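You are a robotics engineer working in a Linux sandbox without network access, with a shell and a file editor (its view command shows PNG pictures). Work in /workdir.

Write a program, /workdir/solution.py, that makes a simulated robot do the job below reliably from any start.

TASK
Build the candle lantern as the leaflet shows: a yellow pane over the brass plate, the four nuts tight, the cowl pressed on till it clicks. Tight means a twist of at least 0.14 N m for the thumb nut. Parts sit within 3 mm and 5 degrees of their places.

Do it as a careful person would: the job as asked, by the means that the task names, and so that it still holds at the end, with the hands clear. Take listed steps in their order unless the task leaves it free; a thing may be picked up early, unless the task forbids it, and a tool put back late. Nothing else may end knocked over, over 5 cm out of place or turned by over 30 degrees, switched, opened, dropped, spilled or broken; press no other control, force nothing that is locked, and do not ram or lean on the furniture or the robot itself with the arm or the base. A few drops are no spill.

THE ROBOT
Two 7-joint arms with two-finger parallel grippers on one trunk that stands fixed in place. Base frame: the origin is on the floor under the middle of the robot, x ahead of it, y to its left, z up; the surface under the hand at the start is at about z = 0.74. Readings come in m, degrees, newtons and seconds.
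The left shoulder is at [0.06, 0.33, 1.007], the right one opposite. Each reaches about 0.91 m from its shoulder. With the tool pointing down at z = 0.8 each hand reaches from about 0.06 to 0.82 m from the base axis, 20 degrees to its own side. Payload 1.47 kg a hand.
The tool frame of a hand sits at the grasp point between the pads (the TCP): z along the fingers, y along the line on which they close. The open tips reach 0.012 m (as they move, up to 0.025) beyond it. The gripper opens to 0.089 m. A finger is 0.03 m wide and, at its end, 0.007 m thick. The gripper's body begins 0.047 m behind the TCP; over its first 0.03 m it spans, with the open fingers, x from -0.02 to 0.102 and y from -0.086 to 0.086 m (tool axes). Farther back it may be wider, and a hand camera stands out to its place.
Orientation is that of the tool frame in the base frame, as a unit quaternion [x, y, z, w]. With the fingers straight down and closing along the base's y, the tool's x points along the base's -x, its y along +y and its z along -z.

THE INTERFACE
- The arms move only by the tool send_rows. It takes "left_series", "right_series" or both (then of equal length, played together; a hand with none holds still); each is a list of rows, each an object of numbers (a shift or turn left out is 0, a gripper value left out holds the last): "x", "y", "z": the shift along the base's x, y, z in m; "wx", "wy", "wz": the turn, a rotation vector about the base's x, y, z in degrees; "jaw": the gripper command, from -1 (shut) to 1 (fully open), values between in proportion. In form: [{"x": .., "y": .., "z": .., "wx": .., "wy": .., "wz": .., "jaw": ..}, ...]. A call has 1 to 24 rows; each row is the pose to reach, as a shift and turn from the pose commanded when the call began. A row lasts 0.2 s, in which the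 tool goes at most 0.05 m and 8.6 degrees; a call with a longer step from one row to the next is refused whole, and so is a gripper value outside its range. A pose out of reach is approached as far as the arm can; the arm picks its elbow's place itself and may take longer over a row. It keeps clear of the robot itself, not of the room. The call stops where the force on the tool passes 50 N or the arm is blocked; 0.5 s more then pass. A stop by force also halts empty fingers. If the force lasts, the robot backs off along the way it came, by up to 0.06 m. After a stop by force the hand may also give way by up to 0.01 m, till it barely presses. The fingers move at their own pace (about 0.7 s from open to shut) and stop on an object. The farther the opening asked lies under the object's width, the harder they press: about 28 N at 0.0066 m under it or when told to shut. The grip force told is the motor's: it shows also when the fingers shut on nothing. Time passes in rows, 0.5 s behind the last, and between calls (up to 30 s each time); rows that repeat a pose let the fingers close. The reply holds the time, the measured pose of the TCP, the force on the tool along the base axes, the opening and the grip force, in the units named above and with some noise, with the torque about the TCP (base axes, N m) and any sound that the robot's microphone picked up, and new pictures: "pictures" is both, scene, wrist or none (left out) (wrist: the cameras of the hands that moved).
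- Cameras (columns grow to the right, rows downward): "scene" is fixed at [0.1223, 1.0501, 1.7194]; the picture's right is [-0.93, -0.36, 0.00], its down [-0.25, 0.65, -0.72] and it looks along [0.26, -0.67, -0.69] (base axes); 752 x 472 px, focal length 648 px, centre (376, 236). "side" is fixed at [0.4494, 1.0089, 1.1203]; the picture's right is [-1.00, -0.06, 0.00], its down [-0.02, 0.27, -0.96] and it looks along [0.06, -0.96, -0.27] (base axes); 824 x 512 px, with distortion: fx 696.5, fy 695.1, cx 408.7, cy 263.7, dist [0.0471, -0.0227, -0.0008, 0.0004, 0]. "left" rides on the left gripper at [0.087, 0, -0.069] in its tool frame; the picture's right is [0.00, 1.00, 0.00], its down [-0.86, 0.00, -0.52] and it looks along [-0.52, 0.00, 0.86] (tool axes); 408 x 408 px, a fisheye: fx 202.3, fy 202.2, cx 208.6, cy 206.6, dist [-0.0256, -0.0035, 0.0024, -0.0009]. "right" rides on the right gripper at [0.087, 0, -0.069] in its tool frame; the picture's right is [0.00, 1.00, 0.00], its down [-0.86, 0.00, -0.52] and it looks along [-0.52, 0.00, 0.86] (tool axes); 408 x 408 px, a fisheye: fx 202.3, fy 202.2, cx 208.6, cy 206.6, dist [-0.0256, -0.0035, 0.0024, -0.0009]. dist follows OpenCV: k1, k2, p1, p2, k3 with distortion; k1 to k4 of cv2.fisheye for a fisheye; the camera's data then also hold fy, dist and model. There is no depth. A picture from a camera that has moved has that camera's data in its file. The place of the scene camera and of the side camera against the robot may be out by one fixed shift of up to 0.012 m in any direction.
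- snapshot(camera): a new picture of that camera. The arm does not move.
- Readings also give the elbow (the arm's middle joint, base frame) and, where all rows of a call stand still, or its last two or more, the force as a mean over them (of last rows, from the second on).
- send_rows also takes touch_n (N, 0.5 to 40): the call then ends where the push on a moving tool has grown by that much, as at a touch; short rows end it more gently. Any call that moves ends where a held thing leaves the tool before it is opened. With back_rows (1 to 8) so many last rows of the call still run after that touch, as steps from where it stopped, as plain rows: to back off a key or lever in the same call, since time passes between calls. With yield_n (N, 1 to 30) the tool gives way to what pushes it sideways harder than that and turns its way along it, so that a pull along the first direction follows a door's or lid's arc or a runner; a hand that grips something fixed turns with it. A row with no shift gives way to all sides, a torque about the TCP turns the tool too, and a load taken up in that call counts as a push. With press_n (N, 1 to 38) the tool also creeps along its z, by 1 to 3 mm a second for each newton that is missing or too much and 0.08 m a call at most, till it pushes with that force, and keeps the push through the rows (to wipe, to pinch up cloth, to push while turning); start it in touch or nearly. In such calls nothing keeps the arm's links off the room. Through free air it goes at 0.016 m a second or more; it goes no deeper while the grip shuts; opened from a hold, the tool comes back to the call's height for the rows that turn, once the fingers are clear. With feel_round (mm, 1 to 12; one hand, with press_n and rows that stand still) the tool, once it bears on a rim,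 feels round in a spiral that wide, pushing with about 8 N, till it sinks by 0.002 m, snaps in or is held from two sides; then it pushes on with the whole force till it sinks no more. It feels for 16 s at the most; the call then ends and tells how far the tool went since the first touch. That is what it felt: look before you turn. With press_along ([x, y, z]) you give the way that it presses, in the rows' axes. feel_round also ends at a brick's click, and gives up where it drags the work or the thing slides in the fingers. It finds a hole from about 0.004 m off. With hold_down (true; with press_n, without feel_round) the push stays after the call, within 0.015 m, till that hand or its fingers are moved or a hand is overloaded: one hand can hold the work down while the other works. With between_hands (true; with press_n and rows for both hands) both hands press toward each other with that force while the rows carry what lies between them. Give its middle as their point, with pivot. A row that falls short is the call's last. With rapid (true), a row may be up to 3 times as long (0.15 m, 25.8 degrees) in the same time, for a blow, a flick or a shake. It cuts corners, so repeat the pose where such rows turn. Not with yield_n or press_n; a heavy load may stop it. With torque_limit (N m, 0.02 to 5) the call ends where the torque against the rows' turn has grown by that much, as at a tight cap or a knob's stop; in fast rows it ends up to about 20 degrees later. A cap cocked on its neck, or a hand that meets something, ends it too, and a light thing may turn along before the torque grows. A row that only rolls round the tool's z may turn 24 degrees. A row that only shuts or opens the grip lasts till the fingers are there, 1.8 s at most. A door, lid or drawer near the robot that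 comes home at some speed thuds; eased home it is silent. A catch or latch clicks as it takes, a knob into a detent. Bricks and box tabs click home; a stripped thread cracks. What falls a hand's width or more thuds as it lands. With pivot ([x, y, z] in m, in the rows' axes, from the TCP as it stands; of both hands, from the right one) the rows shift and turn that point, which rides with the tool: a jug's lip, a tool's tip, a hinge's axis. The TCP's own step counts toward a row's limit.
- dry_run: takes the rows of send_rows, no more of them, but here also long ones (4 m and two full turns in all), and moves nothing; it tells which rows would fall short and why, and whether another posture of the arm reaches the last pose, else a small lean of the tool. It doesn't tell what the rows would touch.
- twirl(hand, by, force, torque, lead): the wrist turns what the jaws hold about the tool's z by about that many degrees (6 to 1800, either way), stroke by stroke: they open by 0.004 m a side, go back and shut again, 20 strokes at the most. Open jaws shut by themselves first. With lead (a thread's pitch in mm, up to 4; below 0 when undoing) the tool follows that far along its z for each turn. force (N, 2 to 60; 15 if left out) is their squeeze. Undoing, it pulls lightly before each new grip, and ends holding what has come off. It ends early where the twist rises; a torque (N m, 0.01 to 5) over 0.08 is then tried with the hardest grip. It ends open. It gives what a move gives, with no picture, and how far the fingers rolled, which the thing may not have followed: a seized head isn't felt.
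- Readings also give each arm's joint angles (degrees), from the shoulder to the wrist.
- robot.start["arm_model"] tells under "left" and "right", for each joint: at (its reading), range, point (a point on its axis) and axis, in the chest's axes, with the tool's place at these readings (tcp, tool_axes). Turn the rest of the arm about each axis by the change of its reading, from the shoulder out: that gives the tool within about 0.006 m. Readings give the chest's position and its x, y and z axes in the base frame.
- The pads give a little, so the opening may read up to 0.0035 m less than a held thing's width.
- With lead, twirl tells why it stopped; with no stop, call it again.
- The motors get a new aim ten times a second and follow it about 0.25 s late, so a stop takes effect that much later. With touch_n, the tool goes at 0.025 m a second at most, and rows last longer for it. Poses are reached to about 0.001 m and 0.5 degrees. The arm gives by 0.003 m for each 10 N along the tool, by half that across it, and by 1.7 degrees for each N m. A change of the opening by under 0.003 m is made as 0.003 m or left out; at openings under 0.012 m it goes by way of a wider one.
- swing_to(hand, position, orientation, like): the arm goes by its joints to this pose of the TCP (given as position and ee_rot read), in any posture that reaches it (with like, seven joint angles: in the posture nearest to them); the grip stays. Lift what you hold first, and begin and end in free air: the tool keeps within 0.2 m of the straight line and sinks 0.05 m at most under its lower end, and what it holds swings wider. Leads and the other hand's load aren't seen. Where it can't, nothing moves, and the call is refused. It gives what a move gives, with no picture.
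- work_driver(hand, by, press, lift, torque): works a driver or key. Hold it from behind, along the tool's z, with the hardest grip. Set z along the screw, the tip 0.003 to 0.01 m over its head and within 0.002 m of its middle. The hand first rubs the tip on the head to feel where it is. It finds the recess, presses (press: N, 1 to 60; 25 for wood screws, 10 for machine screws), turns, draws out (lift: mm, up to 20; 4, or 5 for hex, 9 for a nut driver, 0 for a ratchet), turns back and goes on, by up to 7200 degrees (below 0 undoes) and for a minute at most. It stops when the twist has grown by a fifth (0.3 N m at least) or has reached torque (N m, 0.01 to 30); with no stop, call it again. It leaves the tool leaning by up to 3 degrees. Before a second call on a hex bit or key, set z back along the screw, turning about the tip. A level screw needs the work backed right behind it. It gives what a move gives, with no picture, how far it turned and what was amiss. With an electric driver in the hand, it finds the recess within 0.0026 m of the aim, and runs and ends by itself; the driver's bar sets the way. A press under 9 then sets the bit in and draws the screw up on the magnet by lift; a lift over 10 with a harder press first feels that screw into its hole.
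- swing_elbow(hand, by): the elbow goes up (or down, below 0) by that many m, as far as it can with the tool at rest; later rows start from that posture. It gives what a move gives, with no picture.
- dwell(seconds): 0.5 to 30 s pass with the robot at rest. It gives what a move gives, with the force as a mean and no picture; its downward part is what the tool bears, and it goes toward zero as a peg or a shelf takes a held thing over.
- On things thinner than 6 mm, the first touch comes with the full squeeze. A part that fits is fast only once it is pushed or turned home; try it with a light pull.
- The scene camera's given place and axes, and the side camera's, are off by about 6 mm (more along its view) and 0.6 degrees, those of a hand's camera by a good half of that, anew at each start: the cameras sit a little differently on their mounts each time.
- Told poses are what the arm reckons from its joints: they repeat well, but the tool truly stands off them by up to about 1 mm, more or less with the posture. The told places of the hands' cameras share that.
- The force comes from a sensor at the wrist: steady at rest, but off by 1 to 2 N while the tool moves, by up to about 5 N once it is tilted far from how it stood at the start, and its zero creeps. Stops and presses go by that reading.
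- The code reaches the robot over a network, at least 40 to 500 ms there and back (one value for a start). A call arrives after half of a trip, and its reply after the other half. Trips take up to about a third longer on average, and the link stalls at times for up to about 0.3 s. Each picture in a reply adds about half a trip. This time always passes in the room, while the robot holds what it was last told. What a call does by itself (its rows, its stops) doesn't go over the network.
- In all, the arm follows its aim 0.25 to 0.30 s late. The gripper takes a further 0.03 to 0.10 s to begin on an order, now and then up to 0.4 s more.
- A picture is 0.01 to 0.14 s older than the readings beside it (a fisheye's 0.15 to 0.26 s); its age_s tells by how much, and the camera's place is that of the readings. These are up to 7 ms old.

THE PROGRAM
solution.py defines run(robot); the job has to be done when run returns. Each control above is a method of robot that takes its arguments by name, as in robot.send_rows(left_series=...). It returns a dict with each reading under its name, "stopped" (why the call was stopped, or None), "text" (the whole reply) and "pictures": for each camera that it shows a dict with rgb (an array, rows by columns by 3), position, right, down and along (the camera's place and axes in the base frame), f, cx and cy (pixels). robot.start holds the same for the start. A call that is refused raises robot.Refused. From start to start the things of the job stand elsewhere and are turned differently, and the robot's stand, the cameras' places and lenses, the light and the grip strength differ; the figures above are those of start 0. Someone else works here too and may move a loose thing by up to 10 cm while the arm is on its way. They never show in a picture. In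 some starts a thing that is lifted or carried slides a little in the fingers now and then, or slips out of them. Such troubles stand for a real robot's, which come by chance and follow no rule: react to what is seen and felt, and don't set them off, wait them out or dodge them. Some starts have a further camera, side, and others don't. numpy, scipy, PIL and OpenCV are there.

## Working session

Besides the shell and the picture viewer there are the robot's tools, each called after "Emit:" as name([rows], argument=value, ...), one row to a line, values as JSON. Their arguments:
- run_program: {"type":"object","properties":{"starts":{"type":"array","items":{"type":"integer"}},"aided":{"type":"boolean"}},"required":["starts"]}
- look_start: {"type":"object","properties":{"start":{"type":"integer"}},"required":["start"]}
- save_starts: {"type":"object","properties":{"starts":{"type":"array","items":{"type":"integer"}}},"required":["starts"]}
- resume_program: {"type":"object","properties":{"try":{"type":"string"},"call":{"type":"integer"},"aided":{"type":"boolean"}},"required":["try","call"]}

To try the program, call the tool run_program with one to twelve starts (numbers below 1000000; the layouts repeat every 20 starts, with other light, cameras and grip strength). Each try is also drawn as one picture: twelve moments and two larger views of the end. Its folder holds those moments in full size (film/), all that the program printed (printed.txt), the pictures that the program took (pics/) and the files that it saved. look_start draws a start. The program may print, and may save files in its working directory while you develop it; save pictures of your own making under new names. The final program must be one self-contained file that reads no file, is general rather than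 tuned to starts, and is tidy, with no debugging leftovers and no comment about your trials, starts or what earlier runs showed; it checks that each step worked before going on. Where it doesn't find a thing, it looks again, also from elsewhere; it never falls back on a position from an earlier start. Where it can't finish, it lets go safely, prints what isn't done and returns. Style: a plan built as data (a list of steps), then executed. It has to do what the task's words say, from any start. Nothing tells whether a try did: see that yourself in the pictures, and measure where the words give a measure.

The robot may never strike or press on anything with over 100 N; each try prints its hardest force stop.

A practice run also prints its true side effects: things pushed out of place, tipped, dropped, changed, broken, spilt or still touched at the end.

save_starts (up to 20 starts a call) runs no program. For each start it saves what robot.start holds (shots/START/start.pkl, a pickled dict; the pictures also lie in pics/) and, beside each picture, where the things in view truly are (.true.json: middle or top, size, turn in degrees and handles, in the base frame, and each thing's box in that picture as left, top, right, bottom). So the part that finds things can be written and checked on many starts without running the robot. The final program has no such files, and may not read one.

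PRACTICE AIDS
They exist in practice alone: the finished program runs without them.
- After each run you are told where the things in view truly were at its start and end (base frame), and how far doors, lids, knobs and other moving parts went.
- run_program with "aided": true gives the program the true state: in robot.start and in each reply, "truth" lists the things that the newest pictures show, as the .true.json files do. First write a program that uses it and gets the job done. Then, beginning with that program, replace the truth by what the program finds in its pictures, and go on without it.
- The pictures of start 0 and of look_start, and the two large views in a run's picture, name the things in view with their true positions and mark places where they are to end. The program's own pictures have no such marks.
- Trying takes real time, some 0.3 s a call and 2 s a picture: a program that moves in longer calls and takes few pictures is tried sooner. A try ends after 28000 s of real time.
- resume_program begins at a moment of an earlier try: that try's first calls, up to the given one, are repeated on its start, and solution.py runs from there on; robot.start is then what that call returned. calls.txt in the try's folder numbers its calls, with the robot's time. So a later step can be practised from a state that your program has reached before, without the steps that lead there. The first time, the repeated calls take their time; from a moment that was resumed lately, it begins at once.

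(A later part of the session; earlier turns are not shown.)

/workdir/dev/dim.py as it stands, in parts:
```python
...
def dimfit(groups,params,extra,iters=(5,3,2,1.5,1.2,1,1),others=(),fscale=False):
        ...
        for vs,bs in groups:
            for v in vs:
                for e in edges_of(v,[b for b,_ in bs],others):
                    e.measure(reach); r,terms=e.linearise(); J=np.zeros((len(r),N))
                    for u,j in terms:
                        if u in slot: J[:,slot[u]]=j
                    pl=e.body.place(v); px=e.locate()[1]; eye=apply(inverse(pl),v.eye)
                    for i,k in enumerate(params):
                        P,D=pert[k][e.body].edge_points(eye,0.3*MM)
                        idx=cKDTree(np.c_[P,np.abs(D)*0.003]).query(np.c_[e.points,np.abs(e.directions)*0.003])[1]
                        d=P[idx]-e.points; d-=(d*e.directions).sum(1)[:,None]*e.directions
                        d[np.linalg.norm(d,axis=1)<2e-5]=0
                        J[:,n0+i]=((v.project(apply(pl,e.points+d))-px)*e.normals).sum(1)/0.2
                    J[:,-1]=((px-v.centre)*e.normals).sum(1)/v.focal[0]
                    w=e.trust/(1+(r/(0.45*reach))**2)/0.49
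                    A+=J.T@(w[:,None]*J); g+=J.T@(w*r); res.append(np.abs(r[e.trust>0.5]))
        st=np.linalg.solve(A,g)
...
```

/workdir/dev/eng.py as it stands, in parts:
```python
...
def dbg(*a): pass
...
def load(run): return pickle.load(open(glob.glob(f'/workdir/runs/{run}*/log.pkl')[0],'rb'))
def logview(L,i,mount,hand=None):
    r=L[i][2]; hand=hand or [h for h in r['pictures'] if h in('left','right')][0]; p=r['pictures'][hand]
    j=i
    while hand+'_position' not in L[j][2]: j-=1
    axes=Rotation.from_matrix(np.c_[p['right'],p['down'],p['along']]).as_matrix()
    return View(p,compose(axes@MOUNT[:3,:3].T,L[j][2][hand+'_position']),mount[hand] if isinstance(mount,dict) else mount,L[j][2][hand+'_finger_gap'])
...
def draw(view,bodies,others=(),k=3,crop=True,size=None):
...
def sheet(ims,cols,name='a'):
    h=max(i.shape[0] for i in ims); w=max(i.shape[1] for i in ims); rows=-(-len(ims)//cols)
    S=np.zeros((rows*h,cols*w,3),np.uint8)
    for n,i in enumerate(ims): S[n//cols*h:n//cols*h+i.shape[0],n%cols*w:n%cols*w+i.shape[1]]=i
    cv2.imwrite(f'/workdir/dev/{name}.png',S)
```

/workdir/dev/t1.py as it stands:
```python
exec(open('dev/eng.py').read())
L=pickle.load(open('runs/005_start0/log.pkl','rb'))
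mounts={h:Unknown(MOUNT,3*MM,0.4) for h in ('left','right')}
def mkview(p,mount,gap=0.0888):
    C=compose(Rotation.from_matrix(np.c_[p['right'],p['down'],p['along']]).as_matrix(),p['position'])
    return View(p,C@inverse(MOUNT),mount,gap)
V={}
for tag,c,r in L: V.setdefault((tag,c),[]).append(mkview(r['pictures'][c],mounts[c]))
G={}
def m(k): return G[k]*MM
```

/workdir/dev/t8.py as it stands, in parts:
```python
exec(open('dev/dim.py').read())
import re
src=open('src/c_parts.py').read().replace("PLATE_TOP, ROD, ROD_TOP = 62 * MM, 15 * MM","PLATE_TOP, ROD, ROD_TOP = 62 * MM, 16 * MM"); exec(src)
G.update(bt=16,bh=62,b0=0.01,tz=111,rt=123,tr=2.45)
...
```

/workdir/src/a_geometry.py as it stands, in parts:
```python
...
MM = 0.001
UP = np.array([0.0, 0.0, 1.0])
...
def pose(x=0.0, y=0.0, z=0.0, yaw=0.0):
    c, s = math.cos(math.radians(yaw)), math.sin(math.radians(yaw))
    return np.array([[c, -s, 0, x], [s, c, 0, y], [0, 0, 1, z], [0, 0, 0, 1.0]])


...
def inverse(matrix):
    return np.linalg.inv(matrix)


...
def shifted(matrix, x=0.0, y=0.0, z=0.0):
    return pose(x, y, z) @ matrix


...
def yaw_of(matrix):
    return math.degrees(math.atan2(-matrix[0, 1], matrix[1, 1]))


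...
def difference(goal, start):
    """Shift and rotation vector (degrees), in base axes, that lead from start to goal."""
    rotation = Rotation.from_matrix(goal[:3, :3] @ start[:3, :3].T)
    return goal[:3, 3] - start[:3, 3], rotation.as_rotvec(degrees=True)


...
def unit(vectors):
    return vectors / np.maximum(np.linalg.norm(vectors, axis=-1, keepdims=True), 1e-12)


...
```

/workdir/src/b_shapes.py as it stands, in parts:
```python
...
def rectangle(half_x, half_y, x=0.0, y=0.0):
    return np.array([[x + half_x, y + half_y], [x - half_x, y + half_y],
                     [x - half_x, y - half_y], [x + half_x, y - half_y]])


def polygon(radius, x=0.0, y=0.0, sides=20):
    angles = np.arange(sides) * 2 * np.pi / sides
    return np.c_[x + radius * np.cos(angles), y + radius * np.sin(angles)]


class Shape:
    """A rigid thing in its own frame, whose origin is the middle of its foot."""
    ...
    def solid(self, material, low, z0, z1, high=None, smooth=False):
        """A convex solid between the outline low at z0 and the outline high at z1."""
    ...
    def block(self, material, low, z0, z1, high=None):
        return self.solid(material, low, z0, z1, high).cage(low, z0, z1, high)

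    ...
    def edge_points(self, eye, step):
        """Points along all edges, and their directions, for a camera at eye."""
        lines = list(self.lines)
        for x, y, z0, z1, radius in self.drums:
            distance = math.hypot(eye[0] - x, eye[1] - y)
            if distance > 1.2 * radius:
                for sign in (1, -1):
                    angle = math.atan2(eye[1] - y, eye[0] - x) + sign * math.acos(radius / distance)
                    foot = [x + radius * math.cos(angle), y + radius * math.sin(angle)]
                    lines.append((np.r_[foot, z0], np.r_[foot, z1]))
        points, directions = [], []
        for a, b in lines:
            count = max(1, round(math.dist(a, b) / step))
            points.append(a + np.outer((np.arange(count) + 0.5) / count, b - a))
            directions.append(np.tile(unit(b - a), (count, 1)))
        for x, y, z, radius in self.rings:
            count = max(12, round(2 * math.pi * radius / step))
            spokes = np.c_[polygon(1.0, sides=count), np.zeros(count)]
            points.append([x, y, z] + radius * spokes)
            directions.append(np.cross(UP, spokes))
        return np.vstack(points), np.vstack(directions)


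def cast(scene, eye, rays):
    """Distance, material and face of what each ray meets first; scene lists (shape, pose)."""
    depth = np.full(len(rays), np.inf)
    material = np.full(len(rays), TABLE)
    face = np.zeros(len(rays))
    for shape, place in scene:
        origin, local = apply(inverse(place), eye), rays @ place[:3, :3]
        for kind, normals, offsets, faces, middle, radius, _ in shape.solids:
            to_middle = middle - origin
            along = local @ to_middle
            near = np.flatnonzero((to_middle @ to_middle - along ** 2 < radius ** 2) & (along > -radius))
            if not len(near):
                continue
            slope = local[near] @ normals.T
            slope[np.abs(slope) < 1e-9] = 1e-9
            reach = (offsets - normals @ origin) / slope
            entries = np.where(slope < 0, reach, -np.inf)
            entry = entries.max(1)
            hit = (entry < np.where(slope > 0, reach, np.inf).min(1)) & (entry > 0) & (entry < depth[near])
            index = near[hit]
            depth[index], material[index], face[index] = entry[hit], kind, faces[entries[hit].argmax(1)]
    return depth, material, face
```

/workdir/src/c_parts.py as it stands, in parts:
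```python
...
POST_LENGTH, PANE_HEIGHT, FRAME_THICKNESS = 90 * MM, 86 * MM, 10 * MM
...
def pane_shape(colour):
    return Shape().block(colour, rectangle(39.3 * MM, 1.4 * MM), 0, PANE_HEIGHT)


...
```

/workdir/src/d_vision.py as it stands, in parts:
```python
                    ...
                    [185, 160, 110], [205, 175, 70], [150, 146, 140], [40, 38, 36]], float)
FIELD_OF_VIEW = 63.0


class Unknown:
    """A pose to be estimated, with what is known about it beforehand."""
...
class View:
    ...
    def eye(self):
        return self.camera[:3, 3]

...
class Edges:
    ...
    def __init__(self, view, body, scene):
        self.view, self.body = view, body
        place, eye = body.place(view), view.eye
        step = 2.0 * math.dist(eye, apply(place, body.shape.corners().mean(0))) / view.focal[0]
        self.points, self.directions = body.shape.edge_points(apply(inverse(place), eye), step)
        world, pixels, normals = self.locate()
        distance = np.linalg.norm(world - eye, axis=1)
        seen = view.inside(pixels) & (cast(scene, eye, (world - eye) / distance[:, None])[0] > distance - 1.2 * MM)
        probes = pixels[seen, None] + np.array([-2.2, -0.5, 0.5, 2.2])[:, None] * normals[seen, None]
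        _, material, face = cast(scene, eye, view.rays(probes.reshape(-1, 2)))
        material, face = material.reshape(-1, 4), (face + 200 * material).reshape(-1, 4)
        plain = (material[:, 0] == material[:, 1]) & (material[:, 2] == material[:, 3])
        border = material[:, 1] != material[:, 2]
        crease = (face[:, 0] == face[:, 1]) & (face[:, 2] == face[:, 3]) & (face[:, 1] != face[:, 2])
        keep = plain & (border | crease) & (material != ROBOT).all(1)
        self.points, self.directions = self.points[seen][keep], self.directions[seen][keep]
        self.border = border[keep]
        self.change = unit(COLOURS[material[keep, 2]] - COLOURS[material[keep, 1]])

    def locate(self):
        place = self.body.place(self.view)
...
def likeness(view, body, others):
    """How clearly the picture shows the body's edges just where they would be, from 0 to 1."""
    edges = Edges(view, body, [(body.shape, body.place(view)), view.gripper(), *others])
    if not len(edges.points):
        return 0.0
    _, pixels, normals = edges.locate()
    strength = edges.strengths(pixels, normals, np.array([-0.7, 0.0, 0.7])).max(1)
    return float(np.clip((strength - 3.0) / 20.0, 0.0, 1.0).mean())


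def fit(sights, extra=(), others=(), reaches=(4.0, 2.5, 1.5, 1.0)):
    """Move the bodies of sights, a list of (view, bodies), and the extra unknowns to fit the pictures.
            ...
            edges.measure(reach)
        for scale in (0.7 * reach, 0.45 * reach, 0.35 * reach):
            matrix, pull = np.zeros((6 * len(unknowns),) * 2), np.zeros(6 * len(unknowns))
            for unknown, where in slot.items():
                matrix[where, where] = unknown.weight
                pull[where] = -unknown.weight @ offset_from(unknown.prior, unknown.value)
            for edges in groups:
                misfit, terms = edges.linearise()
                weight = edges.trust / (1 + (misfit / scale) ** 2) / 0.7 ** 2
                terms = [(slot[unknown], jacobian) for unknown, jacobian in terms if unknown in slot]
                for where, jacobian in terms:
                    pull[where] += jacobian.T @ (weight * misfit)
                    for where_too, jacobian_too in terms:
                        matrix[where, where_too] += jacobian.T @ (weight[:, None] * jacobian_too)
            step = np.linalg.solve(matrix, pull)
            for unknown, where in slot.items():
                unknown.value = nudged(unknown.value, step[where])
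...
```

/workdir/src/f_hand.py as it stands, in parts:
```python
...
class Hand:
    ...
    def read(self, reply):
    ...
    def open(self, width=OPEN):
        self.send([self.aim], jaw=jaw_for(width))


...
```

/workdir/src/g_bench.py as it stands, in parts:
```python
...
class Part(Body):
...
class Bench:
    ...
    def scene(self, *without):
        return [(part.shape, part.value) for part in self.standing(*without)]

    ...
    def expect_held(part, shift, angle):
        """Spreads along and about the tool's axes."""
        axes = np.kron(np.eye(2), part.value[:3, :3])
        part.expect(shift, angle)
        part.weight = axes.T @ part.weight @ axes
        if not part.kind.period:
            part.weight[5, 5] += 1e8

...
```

```bash
cd /workdir && cut -c1-200 runs/008_start0/dbg.txt | grep -v loose | cut -c1-120
```

```text
15: mount left [-1.32 -0.06  2.   -0.43 -0.09 -0.  ] [base [506.5  211.15 740.01] yaw -79.44 n [-0.08 -0.1 ] sup 0.79/32
15: KEEP 0
15: STEP the dish into the recess 2.851 left 15
18: over [dish [318.2  105.73 739.92] yaw 0.00 n [-0.01 -0.01] sup 0.78/215]
21: shut 0.0444 [0.1 0.4 0.1]
21: grasp [dish [-0.08  0.   29.58] yaw 135.08 n [ 0.11 -0.03] sup 0.78/215]
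22: held [dish [-0.32  0.25 29.67] yaw 135.08 n [ 0.22 -0.06] sup 0.59/190]
26: held [dish [-0.46  0.26 29.75] yaw 135.08 n [ 0.28 -0.07] sup 0.67/186]
26: lantern [base [506.4  211.17 739.88] yaw -79.53 n [-0.12 -0.2 ] sup 0.74/625] 0.73 [-0.01  0.03 -0.24 -0.03 -0.01 -0
26: error [  -0.01   -0.06 -133.79] [ 0.1  -0.1  -0.13]
28: held [dish [-0.48  0.26 29.7 ] yaw 135.08 n [ 0.33 -0.09] sup 0.85/190]
28: lantern [base [506.27 210.14 739.75] yaw -79.57 n [ 0.04 -0.21] sup 0.72/825] 0.73 [ 0.02 -0.01 -0.22 -0.    0.04 -0
28: error [-0.08 -1.11 -9.1 ] [ 0.02  0.17 -0.07]
30: lowered 12.6 13 [0.2 0.2 0.3] [-0.01  0.    0.  ] stopped in row 3 (le 30
33: KEEP 1
33: STEP the candle into the dish 2.342 left 33
36: over [candle [363.39  32.27 739.91] yaw -0.00 n [ 0.01 -0.  ] sup 0.99/134]
39: shut 0.0375 [ 0.1  0.1 -0.4]
39: grasp [candle [ 0.22 -0.33 41.49] yaw 134.87 n [ 0.01 -0.  ] sup 0.99/134]
40: held [candle [ 0.37  0.16 41.6 ] yaw 134.87 n [0.02 0.03] sup 1.00/90]
44: held [candle [ 0.09  0.19 42.06] yaw 134.87 n [0.02 0.02] sup 0.62/80]
44: lantern [base [506.45 211.41 739.77] yaw -79.63 n [-0.02 -0.15] sup 0.78/633] 0.79 [-0.01 -0.12  0.04  0.01 -0.02  0
44: error [   0.5     0.76 -128.27] [-0.05 -0.06 -0.12]
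46: held [candle [ 0.14  0.29 41.85] yaw 134.87 n [0.02 0.04] sup 0.90/81]
46: lantern [base [506.54 210.51 739.88] yaw -79.38 n [-0.01 -0.16] sup 0.71/782] 0.7 [-0.07 -0.04  0.21 -0.    0.02 -0.
46: error [  0.52  -0.79 -19.03] [0.01 0.02 0.27]
48: lowered 16.24 16 [0.5 0.5 0.8] [-0.03  0.05  0.  ] stopped in row 4 (le 48
51: KEEP 2
51: STEP post 1 over its rod 2.55 left 51
54: over [post [383.66 300.54 749.92] yaw -71.16 n [-0.02 -0.  ] sup 1.00/135]
57: shut 0.02 [0.2 0.4 0.5]
57: grasp [post [ 0.01  0.14 77.28] yaw -0.13 n [-0.15 -0.05] sup 1.00/135]
58: held [post [ 0.03  0.35 77.36] yaw -0.20 n [-0.16 -0.  ] sup 1.00/36]
63: held [post [-0.27  0.13 77.48] yaw -0.44 n [-0.23  0.11] sup 1.00/79]
63: lantern [base [506.78 211.58 739.92] yaw -79.36 n [-0.02 -0.17] sup 0.71/452] 0.72 [-0.13 -0.07 -0.    0.   -0.01  0
63: error [   0.27    0.53 -134.13] [ 0.04  0.1  -0.21]
65: held [post [-0.32  0.09 77.56] yaw -0.46 n [-0.29  0.14] sup 0.99/67]
65: lantern [base [506.5  211.32 739.96] yaw -79.34 n [-0.12 -0.17] sup 0.73/445] 0.75 [-0.04  0.03  0.   -0.04 -0.02 -0
65: error [  -0.35   -0.26 -115.76] [ 0.05 -0.1  -0.03]
67: lowered 12.44 13 [-0.1  0.3  0.7] [-0.05  0.   -0.01] stopped in row 13 (l 67
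70: KEEP 3
70: STEP post 2 over its rod 2.38 left 70
74: over [post [367.43 347.97 749.94] yaw 18.04 n [-0.01 -0.  ] sup 1.00/114]
77: shut 0.02 [0.2 0.5 0.2]
77: grasp [post [ 0.21 -0.14 77.06] yaw -89.81 n [-0.09  0.06] sup 1.00/114]
78: held [post [ 0.2   0.16 77.07] yaw -89.81 n [-0.1   0.14] sup 1.00/28]
83: held [post [-0.06 -0.26 77.19] yaw -90.02 n [-0.21  0.4 ] sup 1.00/127]
83: lantern [base [506.82 211.51 739.91] yaw -79.28 n [-0.19 -0.15] sup 0.72/550] 0.74 [-0.08  0.12 -0.08 -0.03  0.    0
83: error [   0.34   -0.16 -134.07] [ 0.05  0.19 -0.12]
85: held [post [-0.18 -0.32 77.35] yaw -90.05 n [-0.31  0.52] sup 0.94/119]
85: lantern [base [506.95 211.49 740.01] yaw -79.33 n [-0.27 -0.17] sup 0.77/581] 0.79 [-0.04  0.04  0.17 -0.02 -0.01  0
85: error [   0.22   -0.28 -115.39] [ 0.07  0.06 -0.08]
87: lowered 12.45 13 [0.2 0.  0.9] [0.   0.04 0.  ] stopped in row 14 (l 87
90: KEEP 4
90: STEP post 3 over its rod 2.184 left 90
94: over [post [351.3  395.57 749.94] yaw 107.97 n [-0.    0.01] sup 0.99/118]
97: shut 0.02 [0.4 0.3 0.3]
97: grasp [post [-0.09  0.21 77.16] yaw -179.90 n [ 0.1  -0.07] sup 0.99/118]
98: held [post [-0.24  0.41 77.03] yaw -179.89 n [ 0.08 -0.01] sup 1.00/30]
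103: held [post [-0.94  0.01 77.37] yaw 179.95 n [0.03 0.21] sup 1.00/126]
103: lantern [base [507.59 211.81 739.84] yaw -79.50 n [-0.3  -0.02] sup 0.78/417] 0.83 [ 0.05  0.   -0.36  0.01 -0.02 -
103: error [   0.75   -0.03 -134.79] [-0.16  0.22 -0.32]
105: held [post [-1.08 -0.   77.53] yaw 179.94 n [-0.04  0.29] sup 0.87/125]
105: lantern [base [507.53 211.16 739.6 ] yaw -79.47 n [-0.   -0.01] sup 0.83/429] 0.86 [ 0.02 -0.13 -0.54  0.11  0.04 -
105: error [   0.39   -0.97 -115.97] [0.07 0.48 0.05]
107: lowered 122 13 [-0.3  0.3  0.5] [0.02 0.03 0.  ] stopped in row 2 (le 107
109: felt []
110: lowered 12.27 13 [0.2 0.4 0.6] [-0.03  0.05  0.  ] 110
112: KEEP 5
112: STEP post 4 over its rod 1.938 left 112
115: over [post [334.84 443.43 749.95] yaw -71.31 n [-0.1  -0.04] sup 0.99/176]
118: shut 0.02 [-0.1  0.1  0. ]
118: grasp [post [ 0.55 -0.55 77.35] yaw 179.86 n [-0.18  0.24] sup 0.99/176]
119: held [post [ 0.26 -0.27 77.71] yaw 179.79 n [-0.08  0.49] sup 0.95/132]
123: held [post [ 0.13 -0.2  77.81] yaw 179.74 n [-0.09  0.46] sup 0.95/129]
123: lantern [base [506.95 210.87 739.6 ] yaw -79.36 n [-0.09 -0.06] sup 0.77/366] 0.83 [-0.1  -0.03 -0.05  0.   -0.03  
123: error [  -0.39   -0.4  -134.22] [ 0.06 -0.12  0.05]
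125: held [post [ 0.1  -0.21 77.87] yaw 179.66 n [-0.11  0.47] sup 0.89/129]
125: lantern [base [507.23 210.96 739.66] yaw -79.27 n [-0.1  -0.07] sup 0.81/361] 0.84 [ 0.03 -0.08 -0.02 -0.01 -0.01 -
125: error [   0.33   -0.02 -115.85] [-0.01  0.01 -0.01]
127: lowered 14.33 13 [-0.1  0.4 -0.1] [-0.06 -0.01  0.  ] stopped in row 13 (l 127
130: KEEP 6
130: STEP yellow pane 1 into its grooves 3.104 left 130
133: aside [yellow pane [557.44 382.29 747.99] yaw -93.86 n [ 0.02 -0.02] sup 0.72/124]
137: over [yellow pane [557.3  382.34 748.  ] yaw -93.10 n [ 0.04 -0.02] sup 0.76/175]
140: shut 0.0028 [ 0.4  0.2 -0.1]
140: grasp [yellow pane [ 0.24  0.2  75.3 ] yaw 0.02 n [ 0.14 -0.13] sup 0.76/175]
141: held [yellow pane [ 0.67 -0.2  75.4 ] yaw -0.25 n [ 0.17 -0.13] sup 0.69/113]
145: held [yellow pane [ 0.85  0.05 75.34] yaw -0.08 n [0.21 0.04] sup 0.94/133]
145: lantern [base [508.24 211.47 739.54] yaw -79.07 n [-0.11 -0.05] sup 0.93/260] 0.93 [ 0.04  0.03 -0.3  -0.    0.    
145: error [   1.38    0.83 -131.76] [-0.11  0.15  0.33]
147: held [yellow pane [ 2.14 -0.02 75.68] yaw -0.14 n [0.32 0.05] sup 0.98/124]
147: lantern [base [508.11 211.46 739.53] yaw -79.25 n [-0.14 -0.12] sup 0.97/289] 0.95 [ 0.09  0.05 -0.26 -0.    0.03 -
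147: error [ -0.59   1.64 -92.64] [-0.02 -0.06 -0.19]
149: lowered 15.94 16 [-0.2 -0.1  0.9] [ 0.01 -0.04  0.02] stopped in row 11 (l 149
152: KEEP 7
152: STEP yellow pane 2 into its grooves 3.138 left 152
155: aside [yellow pane [452.18 388.96 748.01] yaw -93.26 n [-0.  0.] sup 0.85/127]
159: over [yellow pane [451.92 388.89 748.03] yaw -92.25 n [-0.03  0.  ] sup 0.66/175]
162: shut 0.0028 [0.  0.5 0.5]
162: grasp [yellow pane [ 0.4   0.2  74.87] yaw -0.18 n [-0.   -0.03] sup 0.66/175]
163: held [yellow pane [ 0.67 -0.07 75.06] yaw -0.37 n [ 0.02 -0.21] sup 0.67/109]
167: held [yellow pane [ 1.59  0.14 66.32] yaw -0.20 n [ 1.28 -0.05] sup 1.00/127]
167: lantern [base [507.73 211.82 739.55] yaw -79.52 n [-0.19 -0.19] sup 0.90/239] 0.9 [ 0.09 -0.07 -0.07 -0.02  0.02  0
167: error [  -0.44    2.6  -139.96] [-1.18 -0.14 -0.13]
169: held [yellow pane [ 2.03  0.1  66.37] yaw -0.23 n [ 1.29 -0.  ] sup 0.98/130]
169: lantern [base [507.46 211.61 739.5 ] yaw -79.61 n [-0.16 -0.18] sup 0.87/260] 0.93 [ 0.08 -0.06 -0.22 -0.01  0.    
169: error [ -0.21   0.23 -93.27] [-0.05  0.09 -0.09]
171: lowered 24.88 16 [0.3 0.  0.3] [-0.02  0.01  0.01] stopped in row 10 (l 171
173: felt ['the left tool went since the first touch: [0.0011, 0.0007, -0.0003]']
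174: lowered 24.18 16 [-0.1 -1.   0.9] [0.05 0.06 0.02] 174
176: KEEP 8
176: STEP teal pane 1 into its grooves 3.059 left 176
179: aside [teal pane [521.94 385.14 747.98] yaw -92.58 n [ 0.01 -0.01] sup 0.87/104]
183: over [teal pane [521.68 385.37 747.96] yaw -91.41 n [ 0.05 -0.  ] sup 0.65/176]
186: shut 0.0032 [-0.1  0.6  0.6]
186: grasp [teal pane [ 0.37 -0.13 75.44] yaw -0.05 n [-0.    0.05] sup 0.65/176]
187: held [teal pane [ 1.23 -0.32 75.7 ] yaw -0.19 n [0.07 0.06] sup 0.50/116]
191: held [teal pane [ 2.62 -0.33 67.85] yaw -0.21 n [1.24 0.09] sup 0.72/126]
191: lantern [base [507.83 214.24 739.4 ] yaw -79.10 n [-0.05 -0.14] sup 0.84/239] 0.86 [ 0.13  0.08 -0.24  0.02  0.01 -
191: error [  -1.94    2.44 -139.69] [ 0.15 -1.04  0.44]
193: held [teal pane [ 4.39 -0.36 63.69] yaw -0.22 n [2.71 0.2 ] sup 0.87/141]
193: lantern [base [507.47 213.46 739.32] yaw -79.32 n [ 0.01 -0.19] sup 0.85/258] 0.86 [ 0.16  0.16 -0.27  0.01 -0.01 -
193: error [ -3.84  -1.31 -97.64] [ 0.21 -1.41 -0.19]
195: lowered 40.32 16 [-1.3 -0.3 -0.7] [-0.08  0.07 -0.02] stopped in row 8 (le 195
197: felt ['the left tool went since the first touch: [-0.0001, 0.0002, -0.0011]']
198: lowered 27.81 16 [-0.2  0.3  0.2] [-0.03 -0.03  0.  ] 198
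200: KEEP 9
200: STEP teal pane 2 into its grooves 1.206 left 200
203: aside [teal pane [485.99 384.5  747.95] yaw -90.52 n [ 0.02 -0.03] sup 0.76/125]
207: over [teal pane [486.41 384.68 747.95] yaw -91.60 n [ 0.04 -0.02] sup 0.80/162]
210: shut 0.0028 [ 0.1 -0.1  0. ]
210: grasp [teal pane [ 0.19  0.2  74.75] yaw -0.02 n [-0.02  0.04] sup 0.80/162]
211: held [teal pane [ 2.34 -0.2  72.12] yaw -0.30 n [2.17 0.12] sup 0.50/125]
215: held [teal pane [ 3.33 -0.25 72.14] yaw -0.33 n [2.25 0.15] sup 0.72/142]
215: lantern [base [503.12 213.04 739.34] yaw -80.67 n [ 0.   -0.27] sup 0.88/202] 0.92 [ 0.03 -0.01  0.09 -0.01 -0.02 -
215: error [  -4.41   -0.37 -132.52] [ 0.08 -0.14 -1.38]
217: held [teal pane [ 5.19 -0.27 64.64] yaw -0.35 n [3.65 0.18] sup 0.84/153]
217: lantern [base [502.92 212.95 739.55] yaw -80.67 n [ 0.12 -0.2 ] sup 0.91/233] 0.95 [ 0.12 -0.07  0.23  0.03  0.04 -
217: error [  -3.26   -0.66 -100.47] [ 0.11 -1.26 -0.05]
219: lowered 109.2 16 [0.8 0.1 0.7] [-0.06 -0.02  0.02] stopped in row 1 (le 219
221: felt ['the left tool went since the first touch: [0.0003, -0.0005, -0.0012]']
222: lowered 108.1 16 [ 2.7 -0.2  0.9] [-0.01 -0.11  0.01] 222
223: KEEP 10
223: STEP the frame over the rods 0.9782 left 223
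226: over [frame [596.07 -26.8  739.95] yaw -163.64 n [ 0.02 -0.01] sup 0.93/490]
229: shut 0.0299 [0.4 0.1 0.3]
229: grasp [frame [-0.34 46.97 26.54] yaw 0.08 n [0.   0.12] sup 0.93/490]
230: held [frame [-0.55 47.28 26.91] yaw -0.15 n [-0.    0.18] sup 0.92/446]
234: held [frame [-0.67 47.34 26.89] yaw -0.10 n [0.17 0.24] sup 0.77/410]
234: lantern [base [503.   213.79 739.62] yaw -79.72 n [ 0.09 -0.21] sup 0.80/132] 0.83 [-0.07 -0.15 -0.15 -0.01 -0.01  
234: error [ -0.8    0.69 -44.57] [ 0.01 -0.18  0.99]
236: held [frame [-0.69 47.35 26.96] yaw -0.12 n [0.1  0.23] sup 0.78/392]
236: lantern [base [502.1  213.37 739.59] yaw -79.83 n [ 0.14 -0.21] sup 0.79/130] 0.82 [-0.02  0.   -0.3  -0.02  0.01 -
236: error [ -0.72  -0.2  -26.14] [ 0.    0.13 -0.13]
238: lowered 102.6 103 [0.1 0.5 0.6] [ 0.    0.03 -0.01] stopped in row 4 (le 238
241: KEEP 11
```

```bash
cd /workdir && cat > dev/t9.py <<'E'
exec(open('dev/eng.py').read())
L=load('008')
ims=[]
for i in (141,145,147,163,167,187,191,193,211,215,217):
    im=np.asarray(L[i][2]['pictures']['left']['rgb'])[150:370,190:228,::-1]
    im=cv2.resize(im,None,fx=3.6,fy=4.5,interpolation=cv2.INTER_CUBIC); cv2.putText(im,str(i),(5,20),0,0.6,(255,255,255),2); ims.append(im)
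sheet(ims,11)
E
python dev/t9.py
```

```text
(no output)
```

View /workdir/dev/a.png

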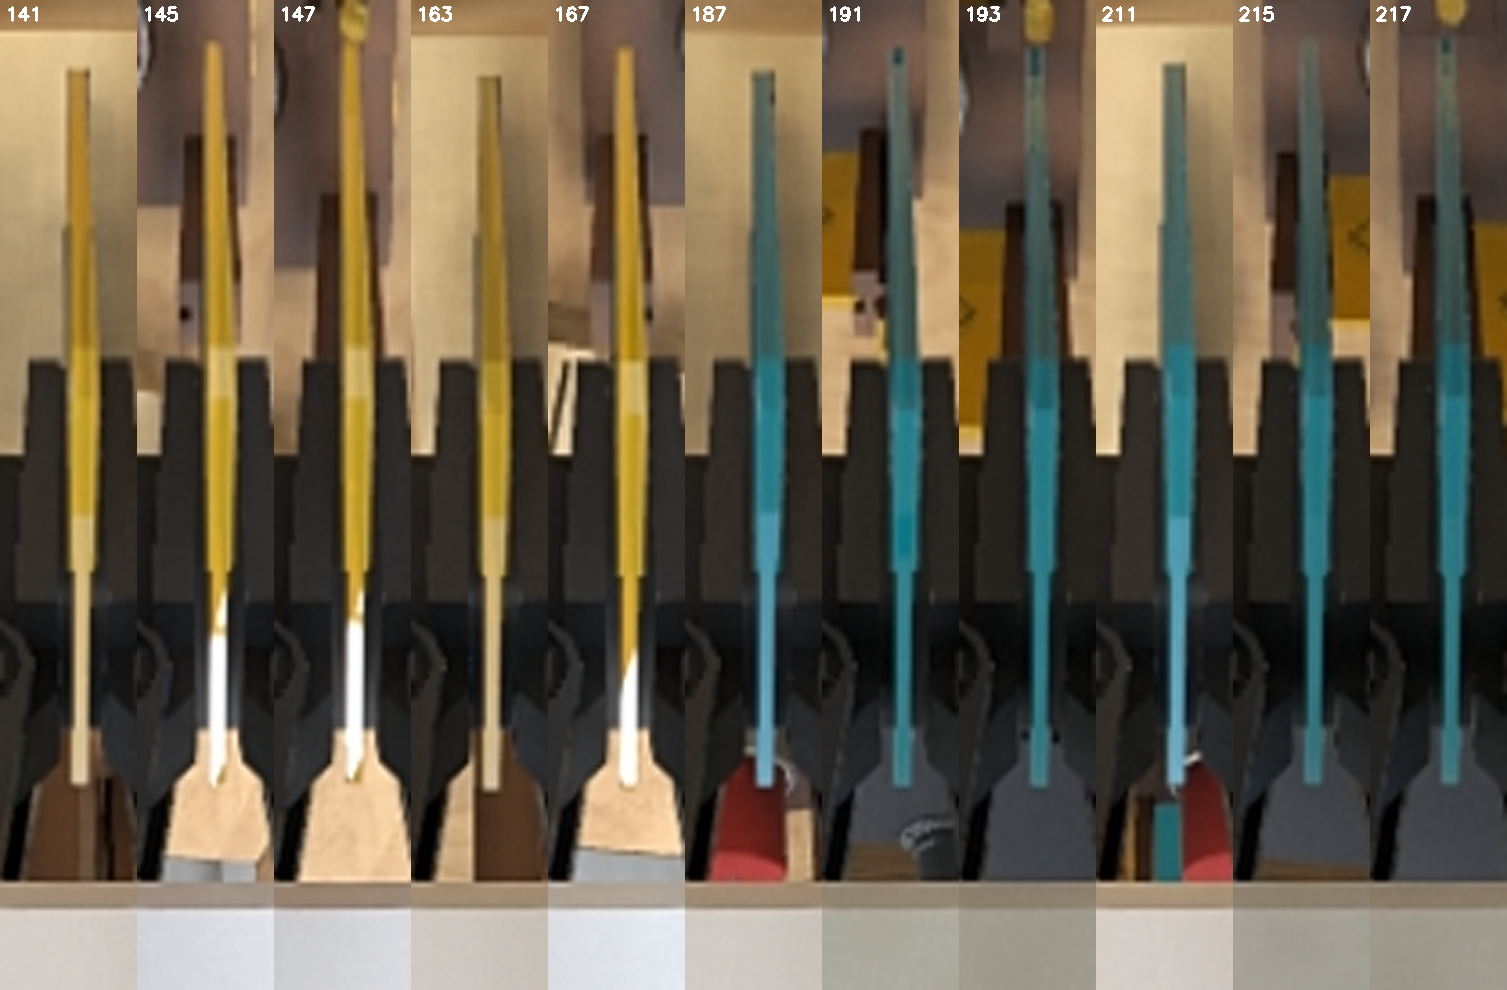

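```bash
cd /workdir && python - <<'E'
s=open('src/b_shapes.py').read()
a=s.index("        points, directions = [], []"); b=s.index("def cast(")
s=s[:a]+'''        points, directions = [], []
        for a, b in lines:
            count = max(1, round(math.dist(a, b) / step))
            points.append(a + np.outer((np.arange(count) + 0.5) / count, b - a))
            directions.append(np.tile(unit(b - a), (count, 1)))
        for x, y, z, radius in self.rings:
            count = 6 * max(2, round(radius / step))
            for spokes in np.split(np.c_[polygon(1.0, sides=count), np.zeros(count)], 6):
                points.append([x, y, z] + radius * spokes)
                directions.append(np.cross(UP, spokes))
        labels = np.repeat(np.arange(len(points)), [len(edge) for edge in points])
        return np.vstack(points), np.vstack(directions), labels


'''+s[b:]
s=s.replace('"""Points along all edges, and their directions, for a camera at eye."""','"""Points along all edges for a camera at eye, their directions, and the edge that each is on."""')
open('src/b_shapes.py','w').write(s)
s=open('src/d_vision.py').read()
s=s.replace("self.points, self.directions = body.shape.edge_points(","self.points, self.directions, labels = body.shape.edge_points(")
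s=s.replace('''        self.border = border[keep]
''','''        self.border = border[keep]
        labels = labels[seen][keep]
        self.weight = 1.0 / (POINT_NOISE ** 2 + EDGE_NOISE ** 2 * np.bincount(labels)[labels])
''')
s=s.replace("FIELD_OF_VIEW = 63.0","FIELD_OF_VIEW = 63.0\nPOINT_NOISE, EDGE_NOISE = 0.35, 0.2     # pixels: of each point, and shared by the points of one edge")
s=s.replace("weight = edges.trust / (1 + (misfit / scale) ** 2) / 0.7 ** 2","weight = edges.weight * edges.trust / (1 + (misfit / scale) ** 2)")
s=s.replace("return float(np.clip((strength - 3.0) / 20.0, 0.0, 1.0).mean())","return float(np.average(np.clip((strength - 3.0) / 20.0, 0.0, 1.0), weights=edges.weight))")
open('src/d_vision.py','w').write(s)
s=open('src/c_parts.py').read()
s=s.replace('''    return Shape().block(colour, rectangle(39.3 * MM, 1.4 * MM), 0, PANE_HEIGHT)''','''    chamfer = 3 * MM
    wide, narrow = rectangle(39.4 * MM, 1.4 * MM), rectangle(39.4 * MM - chamfer, 1.4 * MM)
    shape = Shape().block(colour, narrow, 0, chamfer, wide).block(colour, wide, PANE_HEIGHT - chamfer, PANE_HEIGHT, narrow)
    shape.lines += [(np.r_[corner, chamfer], np.r_[corner, PANE_HEIGHT - chamfer]) for corner in wide]
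    return shape.solid(colour, wide, chamfer, PANE_HEIGHT - chamfer)''')
open('src/c_parts.py','w').write(s)
s=open('dev/dim.py').read().replace("P,D=pert","P,D,_=pert"); open('dev/dim.py','w').write(s)
E
cat >> dev/eng.py <<'E'
KINDS={k.name:k for k in list(globals().values()) if isinstance(k,Kind)}
def states(run): return pickle.load(open(glob.glob(f'/workdir/runs/{run}*/states.pkl')[0],'rb'))
def _fmt(a):
    if isinstance(a,Body):
        return f"[{getattr(getattr(a,'kind',None),'name','')} {(a.value[:3,3]*1000).round(2)} yaw {yaw_of(a.value):.2f} n {(a.value[:2,2]*57.3).round(2)} sup {a.support:.2f}/{a.count}]"
    if isinstance(a,float): return f"{a:.4g}"
    return str(a)
def show(*a): print(" ".join(_fmt(x) for x in a))
E
cat > dev/t10.py <<'E'
exec(open('dev/eng.py').read())
import re
L=load('008'); ST=states('008'); lines=open('runs/008_start0/dbg.txt').read().split('\n')
class R: start=L[0][2]
ims=[]
for k in range(11):
    st=ST[k]; b=Bench(R); b.parts=[]
    for n,v,seat in st['parts']: p=Part(KINDS[n],v); p.seat=seat; b.parts.append(p)
    b.base=b.parts[0]; m=Unknown(st['hands'][0][0],1e-3,1)
    seg=[l for l in lines if l and st['call']<int(l.split(':')[0])<=ST[k+1]['call']]
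    g=[l for l in seg if ' grasp ' in l][0]; c=int(g.split(':')[0]); ov=[l for l in seg if ' over ' in l][-1]
    nums=lambda l:[float(x) for x in re.findall(r'-?\d+\.\d*',l.split('[',1)[1])]
    o=nums(ov); part=min(b.parts,key=lambda p:np.linalg.norm(p.value[:3,3]*1000-o[:3]))
    G0=inverse(logview(L,c+1,m).tool)@pose(*np.array(o[:3])/1000,o[3]); part.held=True
    for i in [int(l.split(':')[0]) for l in seg if ' held ' in l][1:]:
        v=logview(L,i,m); others=b.scene(); down=-v.tool[2,:3]; sc=[]
        sl=np.arange(-3,30,1.5)*MM
        for s in sl: part.value=shifted(G0,*(s*down)); sc.append(likeness(v,part,others))
        out=[]
        for sh,an in (((3*MM,.5*MM,3*MM),(.5,4,.5)),((1*MM,.5*MM,1*MM),(.2,.3,.5))):
            part.value=G0; b.expect_held(part,sh,an); cov=fit([(v,[part])],(),others,(2.5,1.5,1,1))[part]
            d=difference(part.value,G0); out+=[np.r_[d[0]*1000,d[1]].round(1)]
        show(i,part.kind.name,round(sl[np.argmax(sc)]*1000),round(max(sc),2),round(sc[2],2),round(max(sc[6:]),2),*out,round(part.support,2))
        if i in (46,65,105,125,169,193): ims.append(draw(v,[part],others,k=7,size=500))
sheet(ims,3)
E
python dev/t10.py
```

```text
26 dish 0 0.8 0.8 0.29 [-1.   0.3  0.6 -0.  -1.1 -0. ] [-0.2  0.3  0.  -0.  -0.1 -0. ] 0.66
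28 dish 0 0.96 0.96 0.47 [-0.4  0.3  0.1 -0.1 -0.4 -0. ] [-0.2  0.2 -0.  -0.  -0.1 -0. ] 0.83Traceback (most recent call last):
  File "/workdir/dev/t10.py", line 13, in <module>
    o=nums(ov); part=min(b.parts,key=lambda p:np.linalg.norm(p.value[:3,3]*1000-o[:3]))
  File "/workdir/dev/t10.py", line 12, in <lambda>
    nums=lambda l:[float(x) for x in re.findall(r'-?\d+\.\d*',l.split('[',1)[1])]
                                                              ~~~~~~~~~~~~~~^^^
IndexError: list index out of range
```

View /workdir/dev/a.png

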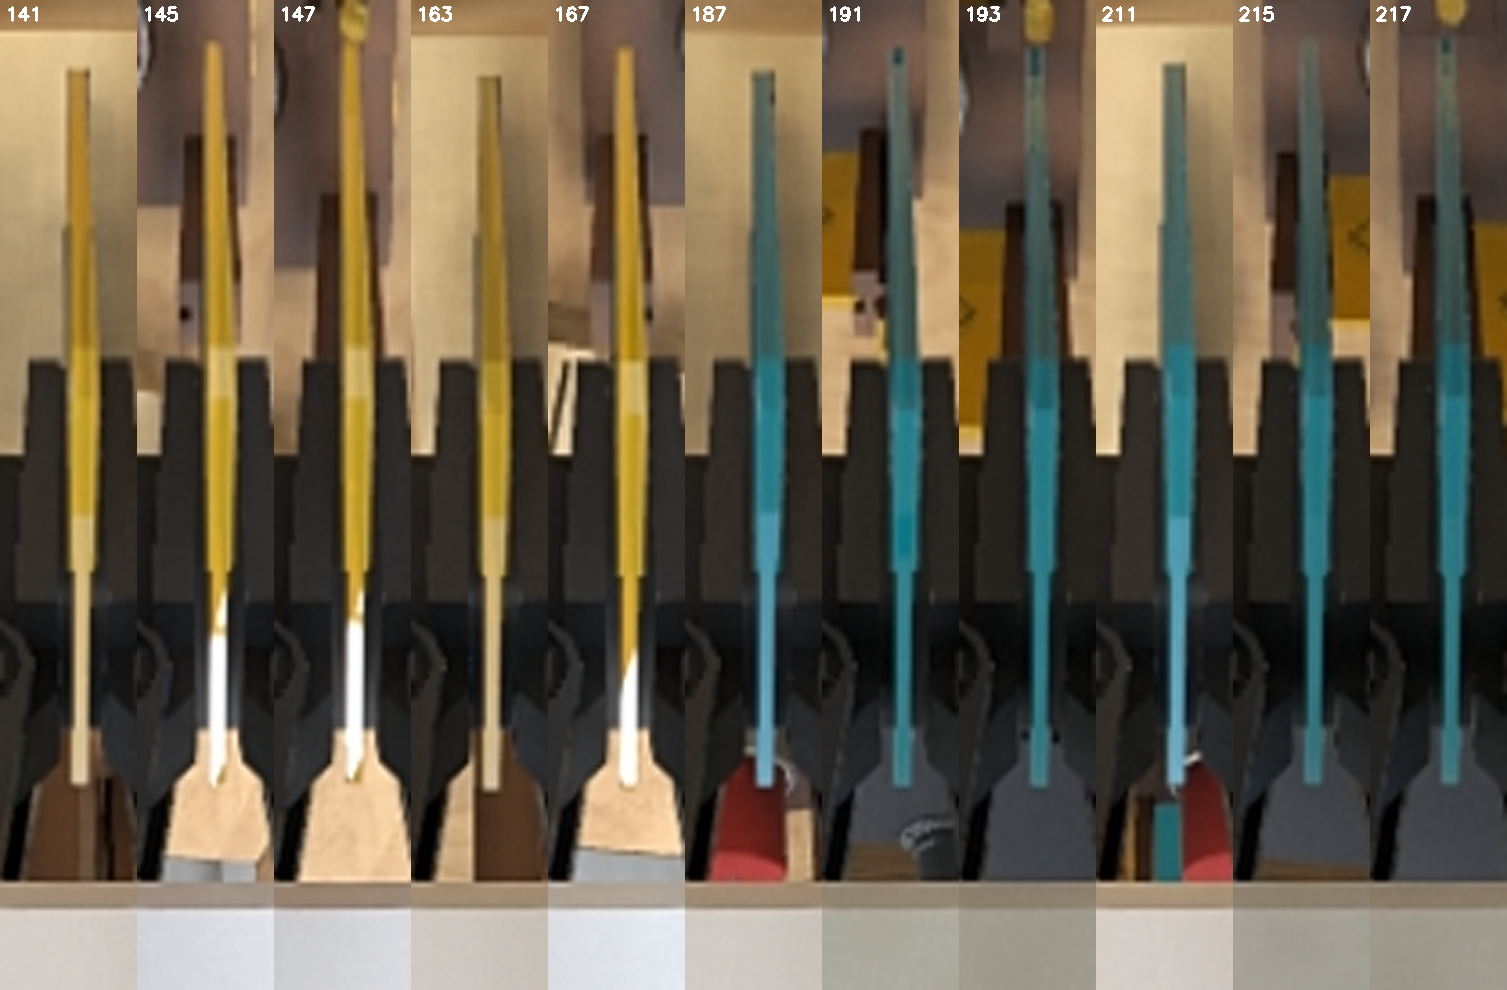

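```bash
cd /workdir && sed -i "s/if ' over ' in l\]/if ': over ' in l]/" dev/t10.py && python dev/t10.py
```

```text
26 dish 0 0.8 0.8 0.29 [-1.   0.3  0.6 -0.  -1.1 -0. ] [-0.2  0.3  0.  -0.  -0.1 -0. ] 0.66
28 dish 0 0.96 0.96 0.47 [-0.4  0.3  0.1 -0.1 -0.4 -0. ] [-0.2  0.2 -0.  -0.  -0.1 -0. ] 0.83
44 candle -2 0.6 0.52 0.33 [-0.4  0.6  1.7  0.   1.8  0. ] [-0.4  0.5  1.2  0.  -0.   0. ] 0.81
46 candle 0 0.7 0.7 0.27 [0.1 0.6 0.4 0.1 0.7 0. ] [ 0.1  0.6  0.3  0.  -0.   0. ] 0.88
63 post 0 0.98 0.98 0.33 [-0.3 -0.1  0.7  0.2  0.6 -0.1] [-0.2  0.   0.2  0.1  0.2 -0.2] 1
65 post 0 0.96 0.96 0.32 [-0.4 -0.1  0.7  0.2  0.6 -0.1] [-0.2  0.   0.2  0.1  0.1 -0.1] 0.96
83 post 0 0.97 0.97 0.5 [-0.5 -0.1  0.7  0.5  0.7 -0.1] [-0.2 -0.1  0.1  0.3  0.2 -0.2] 0.99
85 post 0 0.89 0.89 0.43 [-0.5 -0.1  0.7  0.4  0.6 -0.1] [-0.3  0.1  0.2  0.3  0.2 -0.1] 0.9
103 post 0 0.99 0.99 0.45 [-1.1 -0.2  0.7  0.4  0.5 -0. ] [-0.8 -0.2  0.3  0.3  0.2 -0.1] 1
105 post 0 0.9 0.9 0.41 [-1.1 -0.2  0.7  0.3  0.5 -0. ] [-0.9 -0.   0.3  0.2  0.1 -0.1] 0.92
123 post 0 0.83 0.83 0.44 [-0.3  0.4  0.5  0.3  0.  -0.1] [-0.3  0.4  0.4  0.2 -0.  -0.2] 0.93
125 post 0 0.77 0.77 0.38 [-0.3  0.2  0.6  0.4  0.  -0.1] [-0.3  0.3  0.4  0.3 -0.  -0.2] 0.88
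145 yellow pane 0 0.97 0.97 0.76 [ 0.6 -0.2 -0.3  0.2 -0.1 -0.1] [ 0.5 -0.1 -0.2  0.1 -0.1 -0.1] 0.97
147 yellow pane 0 1 1 0.86 [ 1.1 -0.2 -0.4  0.1  0.1 -0.1] [ 0.9 -0.2 -0.2  0.1  0.1 -0.1] 0.95
167 yellow pane -2 0.97 0.9 0.73 [-0.3 -0.1 -0.8  0.  -0.2 -0. ] [-0.3 -0.1 -0.7  0.  -0.1 -0. ] 0.99
169 yellow pane 0 1 1 0.86 [ 1.  -0.1 -1.   0.   0.2 -0.1] [ 0.8 -0.1 -0.8  0.   0.1 -0.1] 0.98
191 teal pane 0 0.72 0.72 0.61 [-0.8 -0.2  1.1 -0.1  0.4 -0.1] [-0.4 -0.2 -0.2 -0.   0.  -0.1] 0.62
193 teal pane 0 0.78 0.78 0.72 [-0.3 -0.6  0.8  0.2  0.5  0.1] [-0.1 -0.1 -0.3 -0.   0.1 -0.1] 0.63
215 teal pane 2 0.66 0.5 0.65 [ 2.  -0.2 -1.7 -0.2 -0.4 -0.1] [ 1.1 -0.2  0.4 -0.  -0.1 -0.1] 0.56
217 teal pane 10 0.72 0.48 0.72 [-1.8 -0.1 -1.3 -0.3 -4.8 -0.1] [-0.8 -0.3 -0.4 -0.1  0.  -0.2] 0.57
234 frame 0 0.85 0.85 0.26 [-0.4  0.4  0.3 -0.2 -0.3 -0.1] [-0.4  0.4  0.3 -0.  -0.1 -0.1] 0.78
236 frame 0 0.83 0.83 0.31 [-0.4  0.4  0.4 -0.  -0.1 -0.1] [-0.4  0.4  0.4 -0.  -0.1 -0.1] 0.79
```

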